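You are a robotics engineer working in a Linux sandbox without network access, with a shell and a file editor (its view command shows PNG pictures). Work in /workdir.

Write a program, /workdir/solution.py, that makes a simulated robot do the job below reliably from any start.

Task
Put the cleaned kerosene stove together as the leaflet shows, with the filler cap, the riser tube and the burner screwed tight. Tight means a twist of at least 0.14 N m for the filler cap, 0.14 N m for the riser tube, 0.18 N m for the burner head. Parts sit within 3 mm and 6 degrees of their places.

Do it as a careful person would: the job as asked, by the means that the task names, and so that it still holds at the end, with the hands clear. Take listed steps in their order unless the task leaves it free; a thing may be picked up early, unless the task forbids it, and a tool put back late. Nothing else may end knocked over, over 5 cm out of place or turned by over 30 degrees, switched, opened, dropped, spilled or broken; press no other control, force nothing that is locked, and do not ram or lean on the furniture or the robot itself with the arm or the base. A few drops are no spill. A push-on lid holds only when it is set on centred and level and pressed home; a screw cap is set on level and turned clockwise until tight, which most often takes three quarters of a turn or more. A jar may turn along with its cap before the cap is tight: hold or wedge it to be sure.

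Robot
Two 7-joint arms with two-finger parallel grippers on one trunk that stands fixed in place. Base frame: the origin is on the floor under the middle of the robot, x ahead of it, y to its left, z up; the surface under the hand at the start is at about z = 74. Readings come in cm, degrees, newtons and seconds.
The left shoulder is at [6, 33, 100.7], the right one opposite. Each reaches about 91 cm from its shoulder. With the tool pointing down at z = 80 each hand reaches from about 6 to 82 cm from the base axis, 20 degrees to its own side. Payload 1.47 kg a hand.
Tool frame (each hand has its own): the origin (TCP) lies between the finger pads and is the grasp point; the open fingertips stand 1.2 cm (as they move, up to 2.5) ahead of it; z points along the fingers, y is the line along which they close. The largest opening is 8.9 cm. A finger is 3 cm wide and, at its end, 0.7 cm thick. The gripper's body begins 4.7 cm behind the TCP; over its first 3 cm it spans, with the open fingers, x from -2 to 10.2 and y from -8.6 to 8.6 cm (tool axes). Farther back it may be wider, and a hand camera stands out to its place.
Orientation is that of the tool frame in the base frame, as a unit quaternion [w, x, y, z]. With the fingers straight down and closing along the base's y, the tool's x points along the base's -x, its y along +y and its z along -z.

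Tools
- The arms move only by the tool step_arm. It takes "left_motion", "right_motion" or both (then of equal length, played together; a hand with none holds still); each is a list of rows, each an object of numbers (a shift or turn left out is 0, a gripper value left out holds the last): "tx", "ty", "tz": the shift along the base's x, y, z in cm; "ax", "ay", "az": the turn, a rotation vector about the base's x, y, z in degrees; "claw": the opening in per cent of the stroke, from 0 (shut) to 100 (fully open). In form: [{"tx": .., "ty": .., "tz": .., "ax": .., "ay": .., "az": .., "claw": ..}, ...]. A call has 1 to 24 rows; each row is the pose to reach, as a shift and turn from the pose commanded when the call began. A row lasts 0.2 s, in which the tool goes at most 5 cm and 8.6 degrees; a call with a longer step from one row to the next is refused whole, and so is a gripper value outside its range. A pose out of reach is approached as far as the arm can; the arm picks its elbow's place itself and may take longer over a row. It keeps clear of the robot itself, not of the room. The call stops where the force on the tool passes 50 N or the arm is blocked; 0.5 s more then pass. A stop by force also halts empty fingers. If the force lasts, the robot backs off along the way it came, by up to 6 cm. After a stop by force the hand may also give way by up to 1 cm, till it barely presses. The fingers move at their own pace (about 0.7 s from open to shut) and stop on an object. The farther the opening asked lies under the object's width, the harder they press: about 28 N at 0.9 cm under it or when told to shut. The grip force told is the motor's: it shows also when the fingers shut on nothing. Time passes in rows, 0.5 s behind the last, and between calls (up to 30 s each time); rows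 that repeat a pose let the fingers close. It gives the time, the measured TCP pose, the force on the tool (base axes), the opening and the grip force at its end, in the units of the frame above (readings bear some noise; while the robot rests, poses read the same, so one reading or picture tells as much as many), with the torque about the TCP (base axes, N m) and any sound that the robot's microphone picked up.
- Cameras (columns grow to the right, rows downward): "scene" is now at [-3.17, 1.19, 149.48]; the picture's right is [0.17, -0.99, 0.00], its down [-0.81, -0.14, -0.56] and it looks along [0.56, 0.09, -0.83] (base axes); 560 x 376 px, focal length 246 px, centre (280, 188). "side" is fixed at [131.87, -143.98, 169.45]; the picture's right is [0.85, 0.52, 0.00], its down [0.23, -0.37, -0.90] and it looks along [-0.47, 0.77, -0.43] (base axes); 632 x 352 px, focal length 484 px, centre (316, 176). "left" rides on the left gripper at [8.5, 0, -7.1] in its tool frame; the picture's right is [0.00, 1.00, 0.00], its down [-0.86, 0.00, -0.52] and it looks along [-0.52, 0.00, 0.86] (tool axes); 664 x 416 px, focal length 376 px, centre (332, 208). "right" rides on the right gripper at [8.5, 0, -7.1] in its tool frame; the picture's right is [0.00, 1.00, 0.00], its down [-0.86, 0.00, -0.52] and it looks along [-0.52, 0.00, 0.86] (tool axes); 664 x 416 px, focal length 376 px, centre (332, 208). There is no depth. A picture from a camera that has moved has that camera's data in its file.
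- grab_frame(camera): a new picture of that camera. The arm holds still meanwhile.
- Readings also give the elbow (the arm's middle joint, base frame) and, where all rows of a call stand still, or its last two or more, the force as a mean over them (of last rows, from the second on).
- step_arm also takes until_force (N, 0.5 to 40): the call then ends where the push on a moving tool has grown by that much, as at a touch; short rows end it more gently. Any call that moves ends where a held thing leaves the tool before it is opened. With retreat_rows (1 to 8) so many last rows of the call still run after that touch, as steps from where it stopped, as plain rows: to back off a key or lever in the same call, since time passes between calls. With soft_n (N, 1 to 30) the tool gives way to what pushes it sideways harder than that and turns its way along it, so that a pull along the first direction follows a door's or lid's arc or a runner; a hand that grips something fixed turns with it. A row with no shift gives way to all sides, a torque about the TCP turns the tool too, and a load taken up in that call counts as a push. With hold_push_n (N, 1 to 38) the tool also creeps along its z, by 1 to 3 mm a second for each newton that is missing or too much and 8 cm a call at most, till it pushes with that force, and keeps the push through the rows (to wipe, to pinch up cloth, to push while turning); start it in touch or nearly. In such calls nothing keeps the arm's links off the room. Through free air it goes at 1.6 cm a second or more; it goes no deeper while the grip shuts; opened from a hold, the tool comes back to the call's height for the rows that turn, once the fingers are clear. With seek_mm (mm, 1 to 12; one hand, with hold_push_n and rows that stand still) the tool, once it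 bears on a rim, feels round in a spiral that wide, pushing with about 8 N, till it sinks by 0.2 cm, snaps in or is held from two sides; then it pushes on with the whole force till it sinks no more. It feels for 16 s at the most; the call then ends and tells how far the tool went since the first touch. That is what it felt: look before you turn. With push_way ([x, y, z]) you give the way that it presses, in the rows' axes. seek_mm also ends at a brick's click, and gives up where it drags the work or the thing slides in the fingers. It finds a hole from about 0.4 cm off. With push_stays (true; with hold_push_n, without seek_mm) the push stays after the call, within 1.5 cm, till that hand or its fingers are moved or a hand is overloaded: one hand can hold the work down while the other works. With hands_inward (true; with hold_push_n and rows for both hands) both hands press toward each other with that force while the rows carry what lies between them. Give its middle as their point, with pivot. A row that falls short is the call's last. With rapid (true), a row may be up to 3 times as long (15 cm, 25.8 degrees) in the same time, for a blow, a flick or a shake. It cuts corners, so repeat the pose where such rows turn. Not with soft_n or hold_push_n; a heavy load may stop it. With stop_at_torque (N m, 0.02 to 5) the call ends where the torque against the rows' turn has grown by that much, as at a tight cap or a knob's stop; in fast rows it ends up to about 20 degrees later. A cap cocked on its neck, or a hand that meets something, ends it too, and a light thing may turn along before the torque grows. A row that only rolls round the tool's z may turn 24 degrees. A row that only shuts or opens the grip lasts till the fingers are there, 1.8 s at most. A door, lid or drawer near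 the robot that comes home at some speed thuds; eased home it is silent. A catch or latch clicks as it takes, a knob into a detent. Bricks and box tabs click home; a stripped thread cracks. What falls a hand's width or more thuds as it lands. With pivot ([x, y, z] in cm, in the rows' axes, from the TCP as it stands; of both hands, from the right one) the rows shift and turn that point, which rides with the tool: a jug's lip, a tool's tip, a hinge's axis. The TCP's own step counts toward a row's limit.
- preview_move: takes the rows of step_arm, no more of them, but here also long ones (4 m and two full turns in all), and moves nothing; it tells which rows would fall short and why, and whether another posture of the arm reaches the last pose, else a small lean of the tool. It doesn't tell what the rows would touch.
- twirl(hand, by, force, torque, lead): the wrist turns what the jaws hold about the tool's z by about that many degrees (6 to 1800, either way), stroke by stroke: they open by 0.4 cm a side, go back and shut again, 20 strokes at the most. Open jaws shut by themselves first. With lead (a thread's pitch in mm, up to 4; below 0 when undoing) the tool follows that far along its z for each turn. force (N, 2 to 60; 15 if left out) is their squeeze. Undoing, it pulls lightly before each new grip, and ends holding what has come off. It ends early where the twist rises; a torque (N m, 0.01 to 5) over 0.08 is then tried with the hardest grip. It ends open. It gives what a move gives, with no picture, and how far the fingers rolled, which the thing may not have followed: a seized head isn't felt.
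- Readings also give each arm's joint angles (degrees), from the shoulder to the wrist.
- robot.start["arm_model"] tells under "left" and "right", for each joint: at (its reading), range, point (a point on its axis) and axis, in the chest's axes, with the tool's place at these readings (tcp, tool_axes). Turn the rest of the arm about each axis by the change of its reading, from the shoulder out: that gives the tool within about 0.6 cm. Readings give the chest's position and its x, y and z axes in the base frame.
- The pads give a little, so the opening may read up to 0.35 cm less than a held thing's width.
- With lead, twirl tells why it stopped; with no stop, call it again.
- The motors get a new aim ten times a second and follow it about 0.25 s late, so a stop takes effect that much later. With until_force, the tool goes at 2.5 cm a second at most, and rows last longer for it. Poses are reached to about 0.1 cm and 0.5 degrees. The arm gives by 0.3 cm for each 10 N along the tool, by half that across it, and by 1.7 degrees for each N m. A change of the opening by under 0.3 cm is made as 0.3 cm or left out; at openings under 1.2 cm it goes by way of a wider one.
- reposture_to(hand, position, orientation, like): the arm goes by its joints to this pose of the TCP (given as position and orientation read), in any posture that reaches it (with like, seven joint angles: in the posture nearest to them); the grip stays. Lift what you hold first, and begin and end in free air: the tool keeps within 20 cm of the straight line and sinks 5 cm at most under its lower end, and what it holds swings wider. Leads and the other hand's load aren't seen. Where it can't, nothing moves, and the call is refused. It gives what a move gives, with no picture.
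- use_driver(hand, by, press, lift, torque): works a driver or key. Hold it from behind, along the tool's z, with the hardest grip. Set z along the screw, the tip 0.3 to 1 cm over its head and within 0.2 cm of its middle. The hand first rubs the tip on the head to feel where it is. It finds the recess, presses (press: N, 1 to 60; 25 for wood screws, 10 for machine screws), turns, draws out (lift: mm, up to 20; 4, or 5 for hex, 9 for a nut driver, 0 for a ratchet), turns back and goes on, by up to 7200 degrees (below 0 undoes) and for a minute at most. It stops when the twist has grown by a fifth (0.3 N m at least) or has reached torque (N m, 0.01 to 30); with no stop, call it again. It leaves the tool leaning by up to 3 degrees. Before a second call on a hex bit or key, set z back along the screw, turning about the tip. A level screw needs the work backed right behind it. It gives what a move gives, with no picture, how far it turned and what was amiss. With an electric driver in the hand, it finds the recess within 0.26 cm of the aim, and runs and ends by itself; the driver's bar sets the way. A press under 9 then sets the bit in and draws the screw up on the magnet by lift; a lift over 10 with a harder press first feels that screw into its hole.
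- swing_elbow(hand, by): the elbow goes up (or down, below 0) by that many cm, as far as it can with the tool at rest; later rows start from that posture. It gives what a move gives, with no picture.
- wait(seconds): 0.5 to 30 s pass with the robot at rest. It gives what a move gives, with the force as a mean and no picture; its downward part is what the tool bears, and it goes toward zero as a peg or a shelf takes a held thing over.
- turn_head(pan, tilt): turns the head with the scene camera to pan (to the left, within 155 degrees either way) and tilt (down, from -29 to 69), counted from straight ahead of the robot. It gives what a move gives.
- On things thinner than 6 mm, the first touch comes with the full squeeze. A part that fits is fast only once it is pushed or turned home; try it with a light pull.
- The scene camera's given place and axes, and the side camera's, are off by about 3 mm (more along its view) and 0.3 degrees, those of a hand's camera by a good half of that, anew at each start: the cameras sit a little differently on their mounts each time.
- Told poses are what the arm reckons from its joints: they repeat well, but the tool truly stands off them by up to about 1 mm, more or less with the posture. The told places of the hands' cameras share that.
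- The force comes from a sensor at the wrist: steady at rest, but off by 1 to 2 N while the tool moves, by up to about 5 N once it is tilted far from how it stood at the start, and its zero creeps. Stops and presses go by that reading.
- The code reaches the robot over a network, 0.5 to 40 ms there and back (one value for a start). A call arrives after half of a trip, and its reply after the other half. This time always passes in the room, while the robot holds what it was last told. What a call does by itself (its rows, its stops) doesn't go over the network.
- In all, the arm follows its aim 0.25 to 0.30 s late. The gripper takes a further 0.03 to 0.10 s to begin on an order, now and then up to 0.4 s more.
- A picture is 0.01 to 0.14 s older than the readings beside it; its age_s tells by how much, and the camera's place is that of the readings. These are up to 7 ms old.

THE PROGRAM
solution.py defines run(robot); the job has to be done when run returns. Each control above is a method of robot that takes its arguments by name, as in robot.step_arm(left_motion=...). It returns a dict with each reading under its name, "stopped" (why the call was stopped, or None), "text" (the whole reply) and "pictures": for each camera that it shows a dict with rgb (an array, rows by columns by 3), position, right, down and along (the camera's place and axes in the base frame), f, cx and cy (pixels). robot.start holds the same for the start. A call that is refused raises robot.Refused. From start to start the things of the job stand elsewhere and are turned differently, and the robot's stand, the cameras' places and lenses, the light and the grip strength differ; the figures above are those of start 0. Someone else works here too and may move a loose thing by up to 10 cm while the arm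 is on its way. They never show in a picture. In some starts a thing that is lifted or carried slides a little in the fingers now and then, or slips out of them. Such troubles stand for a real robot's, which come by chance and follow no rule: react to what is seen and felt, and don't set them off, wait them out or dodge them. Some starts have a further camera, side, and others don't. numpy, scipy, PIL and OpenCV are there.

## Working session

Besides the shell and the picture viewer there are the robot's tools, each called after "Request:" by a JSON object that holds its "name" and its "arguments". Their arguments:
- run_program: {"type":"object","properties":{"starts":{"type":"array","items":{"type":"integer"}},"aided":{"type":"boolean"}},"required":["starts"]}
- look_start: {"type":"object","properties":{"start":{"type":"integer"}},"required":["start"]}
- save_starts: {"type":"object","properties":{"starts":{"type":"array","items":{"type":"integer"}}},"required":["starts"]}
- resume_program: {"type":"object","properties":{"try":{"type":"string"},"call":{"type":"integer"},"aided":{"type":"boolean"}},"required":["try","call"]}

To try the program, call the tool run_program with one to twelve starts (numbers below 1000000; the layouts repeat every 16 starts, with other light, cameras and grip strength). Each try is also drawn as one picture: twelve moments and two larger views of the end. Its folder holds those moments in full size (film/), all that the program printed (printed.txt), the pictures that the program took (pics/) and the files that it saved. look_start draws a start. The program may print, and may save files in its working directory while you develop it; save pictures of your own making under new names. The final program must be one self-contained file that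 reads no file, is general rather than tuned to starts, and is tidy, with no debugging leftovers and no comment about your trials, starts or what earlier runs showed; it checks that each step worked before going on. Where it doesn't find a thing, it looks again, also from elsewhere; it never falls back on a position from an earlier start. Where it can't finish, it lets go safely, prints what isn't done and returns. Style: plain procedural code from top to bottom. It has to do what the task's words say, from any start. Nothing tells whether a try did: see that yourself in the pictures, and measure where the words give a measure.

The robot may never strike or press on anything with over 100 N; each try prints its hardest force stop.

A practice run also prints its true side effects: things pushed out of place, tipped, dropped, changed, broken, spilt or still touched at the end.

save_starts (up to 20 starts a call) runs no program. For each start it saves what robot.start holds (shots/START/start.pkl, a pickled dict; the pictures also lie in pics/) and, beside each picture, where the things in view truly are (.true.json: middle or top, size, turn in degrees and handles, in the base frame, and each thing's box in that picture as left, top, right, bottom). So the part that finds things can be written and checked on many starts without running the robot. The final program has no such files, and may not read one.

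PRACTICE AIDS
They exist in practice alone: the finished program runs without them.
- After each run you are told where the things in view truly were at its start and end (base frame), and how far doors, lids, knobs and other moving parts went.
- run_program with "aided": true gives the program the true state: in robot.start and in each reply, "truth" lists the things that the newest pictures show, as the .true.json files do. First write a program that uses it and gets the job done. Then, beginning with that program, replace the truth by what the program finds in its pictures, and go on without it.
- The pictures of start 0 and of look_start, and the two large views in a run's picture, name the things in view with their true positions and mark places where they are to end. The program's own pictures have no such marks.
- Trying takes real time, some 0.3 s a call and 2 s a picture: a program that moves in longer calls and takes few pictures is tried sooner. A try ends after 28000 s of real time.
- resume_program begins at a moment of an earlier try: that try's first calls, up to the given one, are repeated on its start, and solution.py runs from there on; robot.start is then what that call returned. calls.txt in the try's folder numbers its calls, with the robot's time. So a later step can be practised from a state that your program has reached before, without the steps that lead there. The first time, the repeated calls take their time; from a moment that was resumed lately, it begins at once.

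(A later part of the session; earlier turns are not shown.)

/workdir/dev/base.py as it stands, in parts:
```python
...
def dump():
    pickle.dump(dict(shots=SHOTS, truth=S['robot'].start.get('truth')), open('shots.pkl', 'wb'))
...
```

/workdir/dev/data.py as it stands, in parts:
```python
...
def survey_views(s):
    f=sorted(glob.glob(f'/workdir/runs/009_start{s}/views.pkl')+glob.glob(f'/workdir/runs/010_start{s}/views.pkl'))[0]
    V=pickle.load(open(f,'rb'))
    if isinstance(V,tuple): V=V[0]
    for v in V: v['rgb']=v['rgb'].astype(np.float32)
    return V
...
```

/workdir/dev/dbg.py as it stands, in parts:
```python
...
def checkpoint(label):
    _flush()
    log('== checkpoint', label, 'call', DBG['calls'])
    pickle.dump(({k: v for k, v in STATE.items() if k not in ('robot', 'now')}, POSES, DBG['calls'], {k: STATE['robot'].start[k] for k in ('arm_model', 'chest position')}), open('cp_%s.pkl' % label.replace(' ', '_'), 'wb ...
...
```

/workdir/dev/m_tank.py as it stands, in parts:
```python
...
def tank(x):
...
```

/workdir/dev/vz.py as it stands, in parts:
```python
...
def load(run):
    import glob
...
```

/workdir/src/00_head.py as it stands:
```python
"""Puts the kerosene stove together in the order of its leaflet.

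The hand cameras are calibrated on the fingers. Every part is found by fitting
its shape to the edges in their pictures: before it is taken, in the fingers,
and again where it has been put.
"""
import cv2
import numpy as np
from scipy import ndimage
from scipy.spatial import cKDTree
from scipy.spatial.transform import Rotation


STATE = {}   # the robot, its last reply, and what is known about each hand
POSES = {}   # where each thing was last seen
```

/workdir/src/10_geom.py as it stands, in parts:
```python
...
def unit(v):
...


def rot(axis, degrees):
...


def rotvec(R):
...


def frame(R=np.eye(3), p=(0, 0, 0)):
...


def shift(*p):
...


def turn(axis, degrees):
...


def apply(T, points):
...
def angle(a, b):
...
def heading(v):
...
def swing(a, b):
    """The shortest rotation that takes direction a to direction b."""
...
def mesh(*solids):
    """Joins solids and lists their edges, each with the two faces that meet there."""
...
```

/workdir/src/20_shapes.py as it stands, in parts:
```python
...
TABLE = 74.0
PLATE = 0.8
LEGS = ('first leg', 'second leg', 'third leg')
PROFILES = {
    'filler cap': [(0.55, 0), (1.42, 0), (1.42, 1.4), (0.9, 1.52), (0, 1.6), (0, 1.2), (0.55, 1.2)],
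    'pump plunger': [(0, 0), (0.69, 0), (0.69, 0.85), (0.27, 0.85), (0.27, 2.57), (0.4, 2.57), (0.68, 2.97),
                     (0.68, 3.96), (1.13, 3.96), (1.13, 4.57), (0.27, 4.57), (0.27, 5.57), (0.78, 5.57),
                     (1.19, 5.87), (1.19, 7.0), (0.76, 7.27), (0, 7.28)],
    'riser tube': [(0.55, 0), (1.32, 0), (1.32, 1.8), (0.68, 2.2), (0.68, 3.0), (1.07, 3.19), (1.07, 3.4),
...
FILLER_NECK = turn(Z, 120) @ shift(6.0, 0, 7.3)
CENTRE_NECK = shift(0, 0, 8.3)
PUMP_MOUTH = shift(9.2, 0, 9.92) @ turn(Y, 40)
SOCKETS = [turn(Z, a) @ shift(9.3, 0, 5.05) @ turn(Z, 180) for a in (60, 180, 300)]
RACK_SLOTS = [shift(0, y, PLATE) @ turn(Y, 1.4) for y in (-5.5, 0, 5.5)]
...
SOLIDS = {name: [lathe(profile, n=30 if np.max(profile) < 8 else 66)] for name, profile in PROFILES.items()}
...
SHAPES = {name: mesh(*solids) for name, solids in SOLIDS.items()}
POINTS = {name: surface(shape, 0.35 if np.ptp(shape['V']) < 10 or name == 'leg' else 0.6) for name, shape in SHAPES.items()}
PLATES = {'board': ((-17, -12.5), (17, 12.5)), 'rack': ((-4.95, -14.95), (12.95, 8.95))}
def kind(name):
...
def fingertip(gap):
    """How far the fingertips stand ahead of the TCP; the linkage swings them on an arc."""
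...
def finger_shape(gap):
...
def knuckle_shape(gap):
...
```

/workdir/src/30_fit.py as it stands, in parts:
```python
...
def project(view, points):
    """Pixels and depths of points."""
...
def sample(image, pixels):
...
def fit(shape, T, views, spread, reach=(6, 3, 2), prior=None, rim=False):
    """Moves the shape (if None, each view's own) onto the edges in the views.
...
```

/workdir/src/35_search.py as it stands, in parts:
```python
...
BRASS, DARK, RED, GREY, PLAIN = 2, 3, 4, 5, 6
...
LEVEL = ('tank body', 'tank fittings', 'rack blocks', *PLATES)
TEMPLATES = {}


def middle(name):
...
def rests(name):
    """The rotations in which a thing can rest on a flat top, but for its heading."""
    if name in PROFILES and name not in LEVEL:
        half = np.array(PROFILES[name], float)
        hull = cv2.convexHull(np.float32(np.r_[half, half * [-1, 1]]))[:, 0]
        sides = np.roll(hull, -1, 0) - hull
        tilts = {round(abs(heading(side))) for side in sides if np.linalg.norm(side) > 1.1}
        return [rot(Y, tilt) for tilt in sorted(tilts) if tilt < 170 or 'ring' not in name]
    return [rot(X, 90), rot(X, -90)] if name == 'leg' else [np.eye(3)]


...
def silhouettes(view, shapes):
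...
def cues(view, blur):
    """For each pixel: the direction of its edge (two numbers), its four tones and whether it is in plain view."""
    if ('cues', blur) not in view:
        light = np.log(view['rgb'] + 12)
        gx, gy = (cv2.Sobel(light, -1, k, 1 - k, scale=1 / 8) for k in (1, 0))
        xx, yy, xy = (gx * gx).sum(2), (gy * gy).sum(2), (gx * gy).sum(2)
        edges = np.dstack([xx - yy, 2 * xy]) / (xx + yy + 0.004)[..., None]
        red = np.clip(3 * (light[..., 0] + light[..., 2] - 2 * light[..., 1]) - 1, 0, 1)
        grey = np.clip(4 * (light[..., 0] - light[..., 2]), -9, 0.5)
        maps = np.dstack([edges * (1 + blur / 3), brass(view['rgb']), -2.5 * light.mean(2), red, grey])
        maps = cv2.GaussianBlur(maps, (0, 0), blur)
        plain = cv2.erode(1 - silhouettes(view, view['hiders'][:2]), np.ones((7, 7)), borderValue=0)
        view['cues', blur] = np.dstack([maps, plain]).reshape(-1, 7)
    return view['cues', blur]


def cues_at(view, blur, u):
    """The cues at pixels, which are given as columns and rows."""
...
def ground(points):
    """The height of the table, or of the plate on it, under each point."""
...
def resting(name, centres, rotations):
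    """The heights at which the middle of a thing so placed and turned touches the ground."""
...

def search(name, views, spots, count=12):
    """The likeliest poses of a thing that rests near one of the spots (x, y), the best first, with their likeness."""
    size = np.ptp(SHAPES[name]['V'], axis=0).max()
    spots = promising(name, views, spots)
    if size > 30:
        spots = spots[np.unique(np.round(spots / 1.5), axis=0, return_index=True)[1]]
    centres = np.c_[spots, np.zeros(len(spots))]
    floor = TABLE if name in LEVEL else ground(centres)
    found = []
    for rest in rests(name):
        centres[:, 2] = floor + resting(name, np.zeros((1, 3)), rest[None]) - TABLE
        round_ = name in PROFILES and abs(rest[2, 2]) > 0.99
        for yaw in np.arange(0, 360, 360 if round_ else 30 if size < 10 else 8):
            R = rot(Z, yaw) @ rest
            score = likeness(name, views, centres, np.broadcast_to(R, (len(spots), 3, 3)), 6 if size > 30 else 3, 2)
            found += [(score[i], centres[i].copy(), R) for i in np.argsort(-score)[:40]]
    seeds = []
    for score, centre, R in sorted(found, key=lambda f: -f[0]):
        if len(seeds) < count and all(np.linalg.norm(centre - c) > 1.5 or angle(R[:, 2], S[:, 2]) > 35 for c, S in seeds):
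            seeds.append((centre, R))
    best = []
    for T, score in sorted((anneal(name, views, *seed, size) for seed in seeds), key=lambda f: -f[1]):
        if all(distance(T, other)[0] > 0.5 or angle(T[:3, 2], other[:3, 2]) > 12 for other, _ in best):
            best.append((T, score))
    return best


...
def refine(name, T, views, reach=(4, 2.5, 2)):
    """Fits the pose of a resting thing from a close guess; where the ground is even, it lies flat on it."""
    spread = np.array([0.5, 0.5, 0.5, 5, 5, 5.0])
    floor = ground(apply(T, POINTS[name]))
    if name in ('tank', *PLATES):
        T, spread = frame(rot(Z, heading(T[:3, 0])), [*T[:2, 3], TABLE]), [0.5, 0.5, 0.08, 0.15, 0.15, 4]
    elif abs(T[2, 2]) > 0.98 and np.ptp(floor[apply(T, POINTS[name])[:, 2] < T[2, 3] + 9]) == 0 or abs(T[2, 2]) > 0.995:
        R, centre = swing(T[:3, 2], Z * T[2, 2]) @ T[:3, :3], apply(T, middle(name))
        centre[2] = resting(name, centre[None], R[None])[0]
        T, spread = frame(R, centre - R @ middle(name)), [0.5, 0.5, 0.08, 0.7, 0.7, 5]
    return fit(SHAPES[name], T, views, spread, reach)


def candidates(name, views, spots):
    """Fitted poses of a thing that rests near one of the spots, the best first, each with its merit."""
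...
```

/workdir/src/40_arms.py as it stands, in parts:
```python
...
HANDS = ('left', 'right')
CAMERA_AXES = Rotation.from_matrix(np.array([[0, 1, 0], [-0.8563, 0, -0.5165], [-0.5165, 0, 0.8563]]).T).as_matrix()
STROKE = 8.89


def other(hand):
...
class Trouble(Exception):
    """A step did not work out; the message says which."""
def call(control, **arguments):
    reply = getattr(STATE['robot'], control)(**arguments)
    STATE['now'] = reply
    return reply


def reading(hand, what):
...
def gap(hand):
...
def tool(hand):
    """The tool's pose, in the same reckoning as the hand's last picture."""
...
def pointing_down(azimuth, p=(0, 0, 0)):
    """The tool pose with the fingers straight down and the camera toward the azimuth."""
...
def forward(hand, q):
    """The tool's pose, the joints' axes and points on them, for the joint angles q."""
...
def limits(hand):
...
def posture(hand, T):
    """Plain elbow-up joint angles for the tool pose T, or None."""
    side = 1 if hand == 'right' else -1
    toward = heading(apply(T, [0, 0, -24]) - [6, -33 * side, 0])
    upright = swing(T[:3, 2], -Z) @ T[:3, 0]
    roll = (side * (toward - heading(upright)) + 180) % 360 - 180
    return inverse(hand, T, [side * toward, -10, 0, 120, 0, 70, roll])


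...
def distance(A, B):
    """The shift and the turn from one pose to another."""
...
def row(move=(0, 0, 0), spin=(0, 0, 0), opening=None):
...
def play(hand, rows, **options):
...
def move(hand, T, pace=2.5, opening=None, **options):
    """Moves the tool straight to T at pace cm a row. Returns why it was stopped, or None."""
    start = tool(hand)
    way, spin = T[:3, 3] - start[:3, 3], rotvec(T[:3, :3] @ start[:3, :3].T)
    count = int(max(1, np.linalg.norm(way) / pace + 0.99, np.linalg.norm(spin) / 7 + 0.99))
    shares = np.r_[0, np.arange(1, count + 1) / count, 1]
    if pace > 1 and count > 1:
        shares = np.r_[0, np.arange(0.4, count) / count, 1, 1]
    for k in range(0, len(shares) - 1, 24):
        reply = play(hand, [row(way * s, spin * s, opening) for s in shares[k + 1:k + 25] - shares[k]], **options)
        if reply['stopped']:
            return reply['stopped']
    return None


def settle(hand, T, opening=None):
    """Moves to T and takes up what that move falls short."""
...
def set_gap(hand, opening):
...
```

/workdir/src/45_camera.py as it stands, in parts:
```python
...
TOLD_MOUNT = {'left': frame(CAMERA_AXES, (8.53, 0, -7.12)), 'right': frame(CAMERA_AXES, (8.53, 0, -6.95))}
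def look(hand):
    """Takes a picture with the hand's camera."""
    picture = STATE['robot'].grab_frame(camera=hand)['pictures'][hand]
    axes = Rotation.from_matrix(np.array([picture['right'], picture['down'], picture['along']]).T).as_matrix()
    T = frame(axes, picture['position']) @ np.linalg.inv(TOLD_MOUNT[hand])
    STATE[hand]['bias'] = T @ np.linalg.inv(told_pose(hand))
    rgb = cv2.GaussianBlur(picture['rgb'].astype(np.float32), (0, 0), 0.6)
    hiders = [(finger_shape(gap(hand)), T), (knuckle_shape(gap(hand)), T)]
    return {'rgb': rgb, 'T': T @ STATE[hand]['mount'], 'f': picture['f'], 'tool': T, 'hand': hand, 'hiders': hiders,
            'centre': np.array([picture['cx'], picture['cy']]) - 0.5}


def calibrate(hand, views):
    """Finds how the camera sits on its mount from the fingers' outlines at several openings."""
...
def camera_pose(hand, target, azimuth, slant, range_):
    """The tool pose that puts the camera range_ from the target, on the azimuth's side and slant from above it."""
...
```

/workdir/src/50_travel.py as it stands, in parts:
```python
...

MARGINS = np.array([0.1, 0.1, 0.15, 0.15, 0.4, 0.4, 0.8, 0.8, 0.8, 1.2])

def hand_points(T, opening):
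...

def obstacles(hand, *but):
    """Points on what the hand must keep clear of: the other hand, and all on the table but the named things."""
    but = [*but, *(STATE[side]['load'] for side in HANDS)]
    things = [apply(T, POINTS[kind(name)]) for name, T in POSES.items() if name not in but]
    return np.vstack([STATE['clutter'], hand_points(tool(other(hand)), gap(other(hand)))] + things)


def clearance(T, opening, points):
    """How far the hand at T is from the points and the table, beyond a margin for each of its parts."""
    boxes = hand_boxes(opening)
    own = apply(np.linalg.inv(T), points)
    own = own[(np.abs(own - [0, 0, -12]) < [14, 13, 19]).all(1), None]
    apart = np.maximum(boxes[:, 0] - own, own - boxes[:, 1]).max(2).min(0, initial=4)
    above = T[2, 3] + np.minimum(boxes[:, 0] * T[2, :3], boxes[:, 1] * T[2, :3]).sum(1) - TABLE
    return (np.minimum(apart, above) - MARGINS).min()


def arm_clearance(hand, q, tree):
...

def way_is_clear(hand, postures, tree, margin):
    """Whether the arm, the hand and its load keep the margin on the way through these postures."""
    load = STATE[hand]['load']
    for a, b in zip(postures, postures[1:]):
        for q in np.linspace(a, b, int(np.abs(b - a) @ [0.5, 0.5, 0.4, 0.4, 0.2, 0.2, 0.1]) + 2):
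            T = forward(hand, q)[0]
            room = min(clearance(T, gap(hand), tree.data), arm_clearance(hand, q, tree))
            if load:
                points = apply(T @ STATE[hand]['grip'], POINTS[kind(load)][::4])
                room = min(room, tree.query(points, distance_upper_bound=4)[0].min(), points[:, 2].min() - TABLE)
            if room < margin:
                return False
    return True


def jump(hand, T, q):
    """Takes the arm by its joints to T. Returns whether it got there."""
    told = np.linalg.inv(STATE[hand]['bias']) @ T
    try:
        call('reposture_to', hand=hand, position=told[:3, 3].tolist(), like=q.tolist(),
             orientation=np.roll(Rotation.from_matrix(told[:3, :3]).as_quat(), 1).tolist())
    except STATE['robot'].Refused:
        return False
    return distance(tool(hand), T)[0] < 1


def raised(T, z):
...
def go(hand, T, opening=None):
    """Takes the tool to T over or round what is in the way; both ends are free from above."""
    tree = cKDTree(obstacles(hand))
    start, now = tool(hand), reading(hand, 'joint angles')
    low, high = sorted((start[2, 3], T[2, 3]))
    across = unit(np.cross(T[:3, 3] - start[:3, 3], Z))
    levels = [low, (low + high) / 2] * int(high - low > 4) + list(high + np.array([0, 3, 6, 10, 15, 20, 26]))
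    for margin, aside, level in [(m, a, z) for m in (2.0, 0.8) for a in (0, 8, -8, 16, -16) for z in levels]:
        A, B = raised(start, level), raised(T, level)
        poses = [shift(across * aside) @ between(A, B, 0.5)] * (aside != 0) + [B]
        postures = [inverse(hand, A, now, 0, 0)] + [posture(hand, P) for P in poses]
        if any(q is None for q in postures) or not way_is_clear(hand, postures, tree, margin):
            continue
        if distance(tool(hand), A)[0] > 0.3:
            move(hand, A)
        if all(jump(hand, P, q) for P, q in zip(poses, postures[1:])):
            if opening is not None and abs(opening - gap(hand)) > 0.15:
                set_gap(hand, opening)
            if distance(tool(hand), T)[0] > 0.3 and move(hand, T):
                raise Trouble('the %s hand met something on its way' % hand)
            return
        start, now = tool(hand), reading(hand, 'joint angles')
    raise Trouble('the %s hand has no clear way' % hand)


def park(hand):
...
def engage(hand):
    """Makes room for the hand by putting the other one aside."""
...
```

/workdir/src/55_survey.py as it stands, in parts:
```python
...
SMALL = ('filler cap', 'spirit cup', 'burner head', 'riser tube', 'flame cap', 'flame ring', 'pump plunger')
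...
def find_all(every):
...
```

View /workdir/runs/015_start2/film.png

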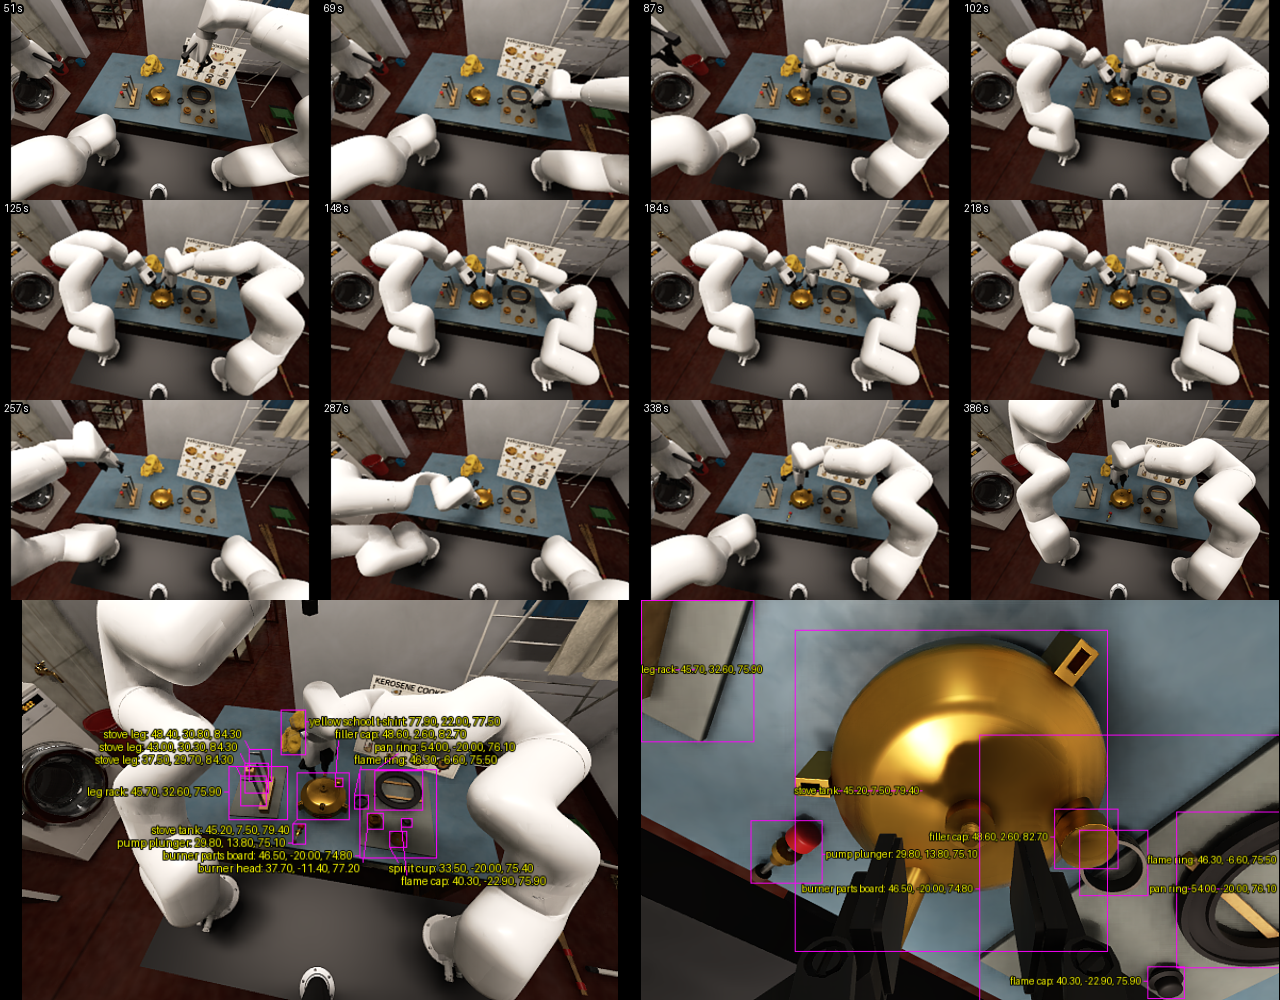

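```bash
cd /workdir && cat dev/data.py | head -70; ls -ld --time-style=full-iso runs/010_* runs/01[1-5]* | awk '{print $7,$9}' | sort; python3 - <<'E'
import json,glob
for s in range(16):
    f=glob.glob(f'/workdir/shots/{s}/pics/*scene*.true.json') or glob.glob(f'/workdir/shots/{s}/pics/*.true.json')
    d={}
    for g in glob.glob(f'/workdir/shots/{s}/pics/*.true.json'):
        j=json.load(open(g)); j=j if isinstance(j,list) else j.get('things',j)
        for t in j: d[t['name']]=t
    print(s,[(k[:9],[round(x) for x in (d[k].get('middle') or d[k].get('top'))[:2]],d[k].get('turn')) for k in ('stove tank','leg rack','burner parts board') if k in d])
E
```

```text
import sys; sys.path.insert(0,'/workdir/dev')
import numpy as np, cv2, pickle, glob, json, time
from vz import sheet
np.set_printoptions(precision=2,suppress=True,linewidth=170)
for f in sorted(glob.glob('/workdir/src/*.py')): exec(compile(open(f).read(),f,'exec'))
def survey_views(s):
    f=sorted(glob.glob(f'/workdir/runs/009_start{s}/views.pkl')+glob.glob(f'/workdir/runs/010_start{s}/views.pkl'))[0]
    V=pickle.load(open(f,'rb'))
    if isinstance(V,tuple): V=V[0]
    for v in V: v['rgb']=v['rgb'].astype(np.float32)
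    return V
def true_things(s):
    th={}
    for f in sorted(glob.glob(f'/workdir/shots/{s%16}/pics/*.true.json')):
        for t in json.load(open(f))['things']: th[(t['name'],tuple(t['centre']))]=t
    return list(th.values())
def overlay(view,items,c=None,half=None,scale=3,gamma=0.7,spacing=3):
    pts=[outline({**view,'hiders':view['hiders']+[o for o in items if o[1] is not T and len(o[0]['V'])>100 and view.get('mutual')]},s,T,spacing) for s,T in items]
    allp=np.vstack([p[1] for p in pts]+[np.zeros((0,2))])
    if len(allp)==0: allp=np.array([[332,208.]])
    if c is None: c=(allp.min(0)+allp.max(0))/2
    if half is None: half=(allp.max(0)-allp.min(0))/2+10
    half=np.ones(2)*half
    if scale>20: scale=scale/(2*half.max())
    M=np.array([[scale,0,scale*(half[0]-c[0])],[0,scale,scale*(half[1]-c[1])]])
    im=cv2.warpAffine(view['rgb'].astype(np.float32),M,(int(2*half[0]*scale),int(2*half[1]*scale)),flags=cv2.INTER_CUBIC)
    im=(255*(np.clip(im,0,255)/255.)**gamma).astype(np.uint8)
    for own,u,n,con in pts:
        for q,cc in zip(u@M[:,:2].T+M[:,2],con):
            cv2.circle(im,(int(q[0]*16),int(q[1]*16)),12,(0,255,0) if cc else (255,0,255),-1,cv2.LINE_AA,4)
    return im
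13:32:49.488054869 runs/010_start7
13:32:52.124054981 runs/010_start14
13:32:52.176054983 runs/010_start15
13:32:52.520054997 runs/010_start6
13:33:07.976055649 runs/010_start8
13:33:08.329285775 runs/010_start13
13:33:08.368055666 runs/010_start5
13:33:11.348055791 runs/010_start4
13:33:23.272056294 runs/010_start9
13:33:23.672056311 runs/010_start1
13:33:23.896056321 runs/010_start12
13:33:24.128056330 runs/010_start3
14:21:01.616176855 runs/011_start2
14:25:42.112188685 runs/012_start2
14:29:36.392198567 runs/013_start2
14:40:03.020224997 runs/014_start2
14:50:55.952252537 runs/015_start2Traceback (most recent call last):
  File "<stdin>", line 8, in <module>
TypeError: 'NoneType' object is not subscriptable
```

```bash
cd /workdir && export OMP_NUM_THREADS=1 && cat dev/t_survey.py | head -40; cat > dev/mkscenes.py <<'E'
exec(open('/workdir/dev/data.py').read())
out={}
for s in eval(sys.argv[1]):
    POSES.clear(); STATE['clutter']=np.array([[200.,0,0]])
    find_all(survey_views(s))
    st=pickle.load(open(f'/workdir/shots/{s}/start.pkl','rb'))
    st={k:v for k,v in st.items() if k not in ('pictures',)}
    pickle.dump((dict(POSES),STATE['clutter'],st),open(f'/workdir/tmp/scene{s}.pkl','wb'))
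    print(s,'tank',POSES['tank'][:2,3].round(0),round(heading(POSES['tank'][:3,0])),'rack',POSES['rack'][:2,3].round(0),round(heading(POSES['rack'][:3,0])),'board',POSES['board'][:2,3].round(0),round(heading(POSES['board'][:3,0])),'plunger',POSES['pump plunger'][:2,3].round(0),flush=True)
E
(python3 dev/mkscenes.py "range(8)" > tmp/o1.txt 2>&1 &  python3 dev/mkscenes.py "range(8,16)" > tmp/o2.txt 2>&1; wait); cat tmp/o1.txt tmp/o2.txt
```

```text
exec(open('/workdir/dev/data.py').read())
ims=[]
for s in eval(sys.argv[1]):
    every=survey_views(s); POSES.clear(); t0=time.time()
    def note(name,merit):
        t=[t for t in true_things(s) if name in t['name']][0]
        e=np.linalg.norm((apply(POSES[name], middle(name))-t['centre'])[:2]); dt=angle(POSES[name][:3,2],Z)-t['tilt']
        if e>0.35 or abs(dt)>8 or merit<0.4: print(s,name,round(merit,2),e.round(1),round(dt),end=' | ')
    find_all(every); print('%.0fs'%(time.time()-t0),end=' ')
    for h in HANDS: STATE[h]={'load':None}
    im=np.zeros((100*4,140*4,3),np.uint8); px=lambda p:(int((70-p[1])*4),int((108-p[0])*4))
    P=obstacles()
    for p in P[np.argsort(P[:,2])]: cv2.circle(im,px(p),1 if p[0]%2 else 3,tuple(int(c) for c in cv2.applyColorMap(np.uint8([[min(255,(p[2]-74)*9)]]),cv2.COLORMAP_JET)[0,0,::-1]//2+100),-1)
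    ims.append(cv2.resize(im,None,fx=.68,fy=.68,interpolation=cv2.INTER_AREA))
sheet(ims,4,sys.argv[2],list(eval(sys.argv[1])))
0 tank [49. 12.] -1 rack [41. 31.] 95 board [ 46. -15.] -1 plunger [60. 47.]
1 tank [43.  2.] -88 rack [50. 23.] 104 board [ 47. -25.] 0 plunger [33. 33.]
2 tank [47. 10.] 168 rack [43. 28.] 96 board [ 46. -20.] 0 plunger [42. 36.]
3 tank [51. 10.] 94 rack [50. 28.] 95 board [ 49. -20.] 2 plunger [41. 36.]
4 tank [44. 15.] 176 rack [40. 33.] 89 board [ 41. -14.] -1 plunger [41. 47.]
5 tank [52. 13.] -154 rack [53. 34.] 90 board [ 56. -15.] 0 plunger [70. 39.]
6 tank [53. 14.] -170 rack [54. 33.] 95 board [ 51. -17.] -1 plunger [59. 43.]
7 tank [59. 12.] -77 rack [54. 33.] 90 board [ 57. -15.] 0 plunger [60. 42.]
8 tank [47. 14.] 168 rack [46. 33.] 89 board [ 46. -15.] 0 plunger [57. 48.]
9 tank [42. 13.] 87 rack [45. 32.] 91 board [ 41. -14.] -3 plunger [52. 45.]
10 tank [53. 10.] -90 rack [49. 27.] 91 board [ 51. -20.] 0 plunger [62. 45.]
11 tank [35. 11.] -179 rack [39. 29.] 94 board [ 42. -20.] 0 plunger [54. 41.]
12 tank [45. 11.] -96 rack [50. 30.] 95 board [ 52. -15.] 0 plunger [64. 49.]
13 tank [45.  1.] 180 rack [36. 23.] 74 board [ 40. -24.] -1 plunger [37. 33.]
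14 tank [36. 14.] -87 rack [43. 32.] 94 board [ 42. -15.] 0 plunger [40. 39.]
15 tank [50.  5.] -12 rack [51. 23.] 90 board [ 52. -25.] 0 plunger [61. 39.]
```

```bash
cd /workdir && export OMP_NUM_THREADS=1 && df -h /workdir | tail -1; du -sh runs; ls runs/015_start2/pics | head -30; python3 - <<'E'
exec(open('/workdir/dev/data.py').read())
for n in PROFILES: print(n,[round(angle(R[:,2],Z)) for R in rests(n)])
P,c,st=pickle.load(open('tmp/scene2.pkl','rb'))
class R: start=st
STATE['robot']=R
q=posture('right',pointing_down(0,(45,-10,85))); print(q); print(forward('right',q)[2]); print(forward('right',q)[1]); print(limits('right'))
t=time.time(); [posture('right',pointing_down(0,(45,-10,85))) for _ in range(20)]; print((time.time()-t)/20)
for s in range(16):
    P=pickle.load(open(f'tmp/scene{s}.pkl','rb'))[0]
    print(s,[(n[:7],round(angle(P[n][:3,2],Z)),round(heading(P[n][:3,2]))) for n in SMALL if angle(P[n][:3,2],Z)>5])
E
```

```text
/dev/vda        252G  2.3G   79G   3% /
542M	runs
164_right.json
164_right.png
169_left.json
169_left.png
172_left.json
172_left.png
177_left.json
177_left.png
186_left.json
186_left.png
188_left.json
188_left.png
212_left.json
212_left.png
214_left.json
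214_left.png
218_right.json
218_right.png
220_right.json
220_right.png
223_right.json
223_right.png
231_right.json
231_right.png
233_right.json
233_right.png
filler cap [0, 90]
pump plunger [0, 84, 88, 90]
riser tube [0, 90, 99, 122]
spirit cup [0, 90, 180]
burner head [0, 67, 117, 180]
flame ring [0, 90]
flame cap [0, 115]
pan ring [0]
tank body [0]
[ 30.52   6.48  -0.   130.07   0.    43.45  30.51]
[[  5.98 -33.   100.7 ]
 [  5.98 -33.   100.7 ]
 [  8.83 -31.32 129.81]
 [ 13.32 -28.67 129.23]
 [ 38.46 -13.85 109.69]
 [ 38.46 -13.85 109.69]
 [ 45.01 -10.    99.98]]
[[ 0.    0.    1.  ]
 [-0.51  0.86  0.  ]
 [ 0.1   0.06  0.99]
 [-0.51  0.86  0.  ]
 [ 0.59  0.35 -0.73]
 [-0.51  0.86 -0.  ]
 [ 0.   -0.   -1.  ]]
[[-175. -116. -175.   -3. -175.  -95. -175.]
 [ 175.  118.  175.  181.  175.  178.  175.]]
0.004184699058532715
0 [('riser t', 91, 96)]
1 [('riser t', 97, 164)]
2 [('flame r', 12, 80)]
3 [('riser t', 94, 3), ('flame r', 11, 74)]
4 [('riser t', 95, 109)]
5 [('riser t', 94, 155)]
6 [('riser t', 93, -177), ('flame r', 14, 113), ('pump pl', 18, -128)]
7 [('riser t', 95, 54)]
8 []
9 [('riser t', 92, 6), ('pump pl', 94, 92)]
10 [('riser t', 93, -46), ('flame r', 10, 75)]
11 [('burner ', 64, 92), ('riser t', 94, 122), ('pump pl', 88, 1)]
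12 [('flame r', 12, 100)]
13 [('burner ', 180, 80)]
14 [('riser t', 126, -50), ('flame r', 14, 92)]
15 [('burner ', 66, 102), ('riser t', 94, 61), ('flame r', 12, 98)]
```

```bash
cd /workdir && cp -r src tmp/src_v1 && python3 - <<'E'
def sub(p,a,b):
    s=open(p).read(); assert a in s,(p,a); open(p,'w').write(s.replace(a,b))
p='src/40_arms.py'
sub(p,'''    reply = getattr(STATE['robot'], control)(**arguments)
    STATE['now'] = reply
    return reply
''','''    """Works one of the robot's controls and checks that the hands still hold their loads."""
    STATE['now'] = getattr(STATE['robot'], control)(**arguments)
    for hand in HANDS:
        name = STATE[hand]['load']
        if name and gap(hand) < STATE[hand]['held at'] - min(0.45, 0.6 * STATE[hand]['held at']):
            STATE[hand]['load'] = None
            POSES[name] = laid(name, tool(hand)[:2, 3], rests(kind(name))[0])
            raise Trouble('the %s slipped out of the fingers' % name)
    return STATE['now']
''')
sub(p,'''    toward = heading(apply(T, [0, 0, -24]) - [6, -33 * side, 0])
    upright''','''    wrist = apply(T, [0, 0, -24]) - SHOULDERS[hand]
    if np.linalg.norm(wrist) > 80:
        return None
    toward = heading(wrist)
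    upright''')
sub(p,"STROKE = 8.89\n","SHOULDERS = {'left': np.array([6, 33, 100.7]), 'right': np.array([6, -33, 100.7])}\nSTROKE = 8.89\n")
sub(p,'''        if reply['stopped']:
            return reply['stopped']
    return None
''','''        if reply['stopped']:
            return reply['stopped']
    return 'it fell short' if distance(tool(hand), T)[0] > 1 else None
''')
sub(p,'Returns why it was stopped, or None.','Returns why it did not get there, or None.')
p='src/35_search.py'
sub(p,"silhouettes(view, view['hiders'][:2])","silhouettes(view, view['hiders'])")
sub(p,'''        tilts = {round(abs(heading(side))) for side in sides if np.linalg.norm(side) > 1.1}
''','''        tilts = {round(abs(heading(side))) for side in sides if np.linalg.norm(side) > 1.1} | {180}
''')
sub(p,"if tilt < 170 or 'ring' not in name]","if tilt < 170 or name in INVERTIBLE]")
sub(p,"TEMPLATES = {}\n","INVERTIBLE = ('filler cap', 'pump plunger', 'spirit cup', 'burner head', 'flame cap')\nTEMPLATES = {}\n")
sub(p,'''def search(name''','''def laid(name, spot, R):
    """The pose of a thing that rests, turned by R, with its middle over the spot."""
    centre = np.r_[spot, 0.0]
    centre[2] = resting(kind(name), centre[None], R[None])[0]
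    return frame(R, centre - R @ middle(kind(name)))


def search(name''')
sub(p,'''        R, centre = swing(T[:3, 2], Z * T[2, 2]) @ T[:3, :3], apply(T, middle(name))
        centre[2] = resting(name, centre[None], R[None])[0]
        T, spread = frame(R, centre - R @ middle(name)), [0.5, 0.5, 0.08, 0.7, 0.7, 5]
''','''        T = laid(name, apply(T, middle(name))[:2], swing(T[:3, 2], Z * T[2, 2]) @ T[:3, :3])
        spread = [0.5, 0.5, 0.08, 0.7, 0.7, 5]
''')
p='src/45_camera.py'
sub(p,'''    hiders = [(finger_shape(gap(hand)), T), (knuckle_shape(gap(hand)), T)]
''','''    hiders = [(finger_shape(gap(hand)), T), (knuckle_shape(gap(hand)), T)]
    if STATE[hand]['load']:
        hiders.append((SHAPES[kind(STATE[hand]['load'])], T @ STATE[hand]['grip']))
''')
p='src/50_travel.py'
s=open(p).read()
a=s.index('def obstacles('); b=s.index('def clearance(')
s=s[:a]+'''def arm_points(hand, q, opening):
    """Points on the hand and the arm for the joint angles q."""
    T, _, joints = forward(hand, q)
    line = np.vstack([np.linspace(joints[a], joints[b], n) for a, b, n in ((1, 3, 7), (3, 4, 10), (4, 6, 4))])
    ball = [6 * unit(d) for d in np.mgrid[-1:2, -1:2, -1:2].reshape(3, -1).T]
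    return np.r_[hand_points(T, opening), (line[:, None] + ball).reshape(-1, 3)]


def things(*but):
    """Points on all that is on the table, but for the named things."""
    but = [*but, *(STATE[hand]['load'] for hand in HANDS)]
    return np.vstack([STATE['clutter']] + [apply(T, POINTS[kind(name)]) for name, T in POSES.items() if name not in but])


def obstacles(hand):
    """Points on what the hand must keep clear of."""
    return np.r_[things(), arm_points(other(hand), reading(other(hand), 'joint angles'), gap(other(hand)))]


'''+s[b:]
s=s.replace('''    levels = [low''','''    failures = 0
    levels = [low''')
s=s.replace('''        start, now = tool(hand), reading(hand, 'joint angles')
    raise Trouble('the %s hand has no clear way' % hand)''','''        start, now, failures = tool(hand), reading(hand, 'joint angles'), failures + 1
        if failures > 5:
            break
    raise Trouble('the %s hand has no clear way' % hand)''')
open(p,'w').write(s)
E
cat > src/55_survey.py <<'E'
# ------------------------------------------------------------ finding things

STATIONS = {'right': [(44, -33, 90, 12), (34, -18, 0, 22), (44, 0, -80, 15), (55, -14, 140, 22)],
            'left': [(48, 42, -90, 12), (36, 26, 0, 22), (46, 8, 80, 15), (57, 30, -140, 22)]}
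LARGE = ('rack', 'board', 'tank', 'pan ring')
SMALL = ('filler cap', 'spirit cup', 'burner head', 'riser tube', 'flame cap', 'flame ring', 'pump plunger')
TOP = np.mgrid[16:84:0.8, -56:62:0.8].reshape(2, -1).T
SURE, LIKELY = 0.5, 0.3   # merits of a sighting


def centre_of(name):
    return apply(POSES[name], middle(kind(name)))


def near(centre, radius):
    spots = np.mgrid[-radius:radius + 0.1:0.6, -radius:radius + 0.1:0.6].reshape(2, -1).T
    return spots[np.linalg.norm(spots, axis=1) <= radius] + centre[:2]


def vacant(name, spots):
    """The spots that no other thing is known to take up."""
    others = [apply(T, POINTS[kind(thing)]) for thing, T in POSES.items() if thing != name]
    points = np.vstack([p[(p[:, 2] > TABLE + PLATE + 0.3) & (p[:, 2] < TABLE + 6)] for p in others])
    spots = spots[cKDTree(points[:, :2]).query(spots, distance_upper_bound=1)[0] > 0.7]
    return spots[cKDTree(STATE['clutter'][:, :2]).query(spots, distance_upper_bound=2)[0] > 1.5]


def find_clutter(views, least):
    """Points that fill the large, light things which are no part of the stove, such as the leaflet.

    Those that cover less than least cm2 are left out.
    """
    grid = np.mgrid[30:105:2, -70:70:2, TABLE + 0.5:TABLE + 29:2].transpose(1, 2, 3, 0)
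    seen, empty = np.zeros((2, *grid.shape[:3]), bool)
    for view in views:
        maps = cues(view, 1).reshape(*view['rgb'].shape[:2], -1)
        light = (maps[..., BRASS] > 0.5) | (maps[..., DARK] < np.median(maps[..., DARK][maps[..., PLAIN] > 0]) - 0.7)
        light = cv2.morphologyEx(np.float32(light), cv2.MORPH_CLOSE, np.ones((25, 25)))
        u = project(view, grid)[0]
        plain = cues_at(view, 1, np.moveaxis(u, -1, 0))[..., PLAIN] > 0
        seen |= plain
        empty |= plain & (sample(light, u) < 0.5)
    feet = grid[:, :, 0]
    stove = cKDTree(np.vstack([apply(T, POINTS[kind(name)])[:, :2] for name, T in POSES.items()]))
    footprint = ndimage.binary_opening((seen & ~empty)[..., 0] & (stove.query(feet[..., :2])[0] > 3), np.ones((3, 3)))
    labels = ndimage.label(footprint)[0]
    footprint &= 4 * np.bincount(labels.ravel())[labels] >= least
    return np.r_[grid[footprint[..., None] & ~empty], NOTHING]


def overview(hand):
    """Pictures of the hand's half of the table from high above it, from other places each time."""
    engage(hand)
    aside = rot(Z, 130 * STATE['surveys']) @ X * 6 * (STATE['surveys'] > 0)
    views = []
    for (x, y, azimuth, slant), opening in zip(STATIONS[hand], (STROKE, 6.5, 4.0, STROKE)):
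        go(hand, camera_pose(hand, aside + (x, y, TABLE), azimuth, slant, 45), opening)
        views.append(look(hand))
    return views


def place_stove(T):
    """Takes T as the tank's pose, and moves all that is on it along."""
    change = T @ np.linalg.inv(POSES.get('tank', T))
    POSES.update({name: change @ POSES[name] for name in STATE['mounted']}, tank=T)


def find_all(views):
    """Finds all that is not on the stove yet. Returns the merit of each sighting."""
    merits = {}
    for name in LARGE + SMALL:
        if name == SMALL[0]:
            POSES.update({leg: POSES['rack'] @ slot for leg, slot in zip(LEGS, RACK_SLOTS) if leg not in STATE['taken']})
            STATE['clutter'] = find_clutter(views, 160)
        if name not in STATE['mounted']:
            T, merits[name] = candidates(name, views, TOP if name in LARGE else vacant(name, TOP))[0]
            if merits[name] > LIKELY or name not in POSES:
                place_stove(T) if name == 'tank' else POSES.update({name: T})
            note(name, merits[name])
    STATE['clutter'] = find_clutter(views, 36)
    return merits


def survey():
    """Looks over the whole table with both hands and finds the things on it. Returns the pictures."""
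    for _ in range(3):
        views = []
        for hand in HANDS:
            views += overview(hand)
            if not STATE['surveys']:
                calibrate(hand, views[-4:])
        STATE['surveys'] += 1
        merits = find_all(views)
        if min(merits['tank'], merits['rack']) > LIKELY:
            return views
    raise Trouble('the tank and the rack were not both found')


def hiders(name):
    """What may hide the named thing from a camera."""
    return [(SHAPES[kind(thing)], T) for thing, T in POSES.items()
            if thing not in (name, *PLATES) and distance(T, POSES[name])[0] < 25
            and thing not in (STATE[hand]['load'] for hand in HANDS)]


def among(name, views):
    return [{**view, 'hiders': view['hiders'] + hiders(name)} for view in views]


def look_round(hand, target, range_, slant):
    """Two pictures of a point from different sides."""
    tree, poses, azimuth = cKDTree(obstacles(hand)), {}, heading(tool(hand)[:3, 0])
    opening = gap(hand) if STATE[hand]['load'] else STROKE
    for aside in range(-180, 180, 30):
        for farther, steeper in ((0, 0), (5, 10), (11, 20), (18, 25), (28, 25)):
            T = camera_pose(hand, target, azimuth + aside, slant - steeper, range_ + farther)
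            merit = ease(hand, T, [opening], tree) if room_at(hand, T, opening, tree) > 2.2 else None
            if merit is not None:
                poses[aside] = (merit - farther / 25, T)
                break
    pairs = [(poses[a][0] + poses[b][0] - abs(a) / 1000 - abs(abs(a - b) - 90) / 100, a, b)
             for a in poses for b in poses if 0 < abs(a - b) <= 150]
    if not pairs:
        raise Trouble('the %s hand cannot look there' % hand)
    views = []
    for aside in max(pairs)[1:]:
        go(hand, poses[aside][1], opening)
        views.append(look(hand))
    return views


def look_at(hand, name):
    range_, slant = {'pan ring': (32, 25), 'leg': (30, 45), 'tank': (34, 25)}.get(kind(name), (22, 35))
    return look_round(hand, centre_of(name), range_, slant)


def best_fit(shape, starts, views, spread, reach):
    """The best of the fits from several starting poses; the first is favoured."""
    fits = [fit(shape, T, views, spread, reach) for T in starts]
    return fits[np.argmax([support + 0.05 * (k == 0) for k, (_, support) in enumerate(fits)])]


def refit(name, views):
    """Fits a part that does not lie on the ground, allowing that it sits higher than was thought, or askew."""
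    ups = [POSES[name] @ shift(0, 0, up) for up in (0, 0.5, 1.1)]
    lean = min(10, 60 / np.ptp(SHAPES[kind(name)]['V'], axis=0).max())
    starts = ups + [ups[1] @ turn(rot(Z, a) @ X, lean) for a in range(0, 360, 90)]
    spread = [0.25, 0.25, 0.3, lean / 2, lean / 2, 0.01 if name in PROFILES else 3]
    return best_fit(SHAPES[kind(name)], starts, among(name, views), spread, (8, 4, 2.5, 2))


def propped(name):
    """Whether a part was last seen in the rack or on the stove."""
    return abs(POSES[name][2, 2]) > 0.9 if name in LEGS else centre_of(name)[2] > TABLE + 6


def nearer_hand(name):
    return min(HANDS, key=lambda hand: np.linalg.norm(centre_of(name) - SHOULDERS[hand]) + 8 * (hand == 'left'))


def sight(name):
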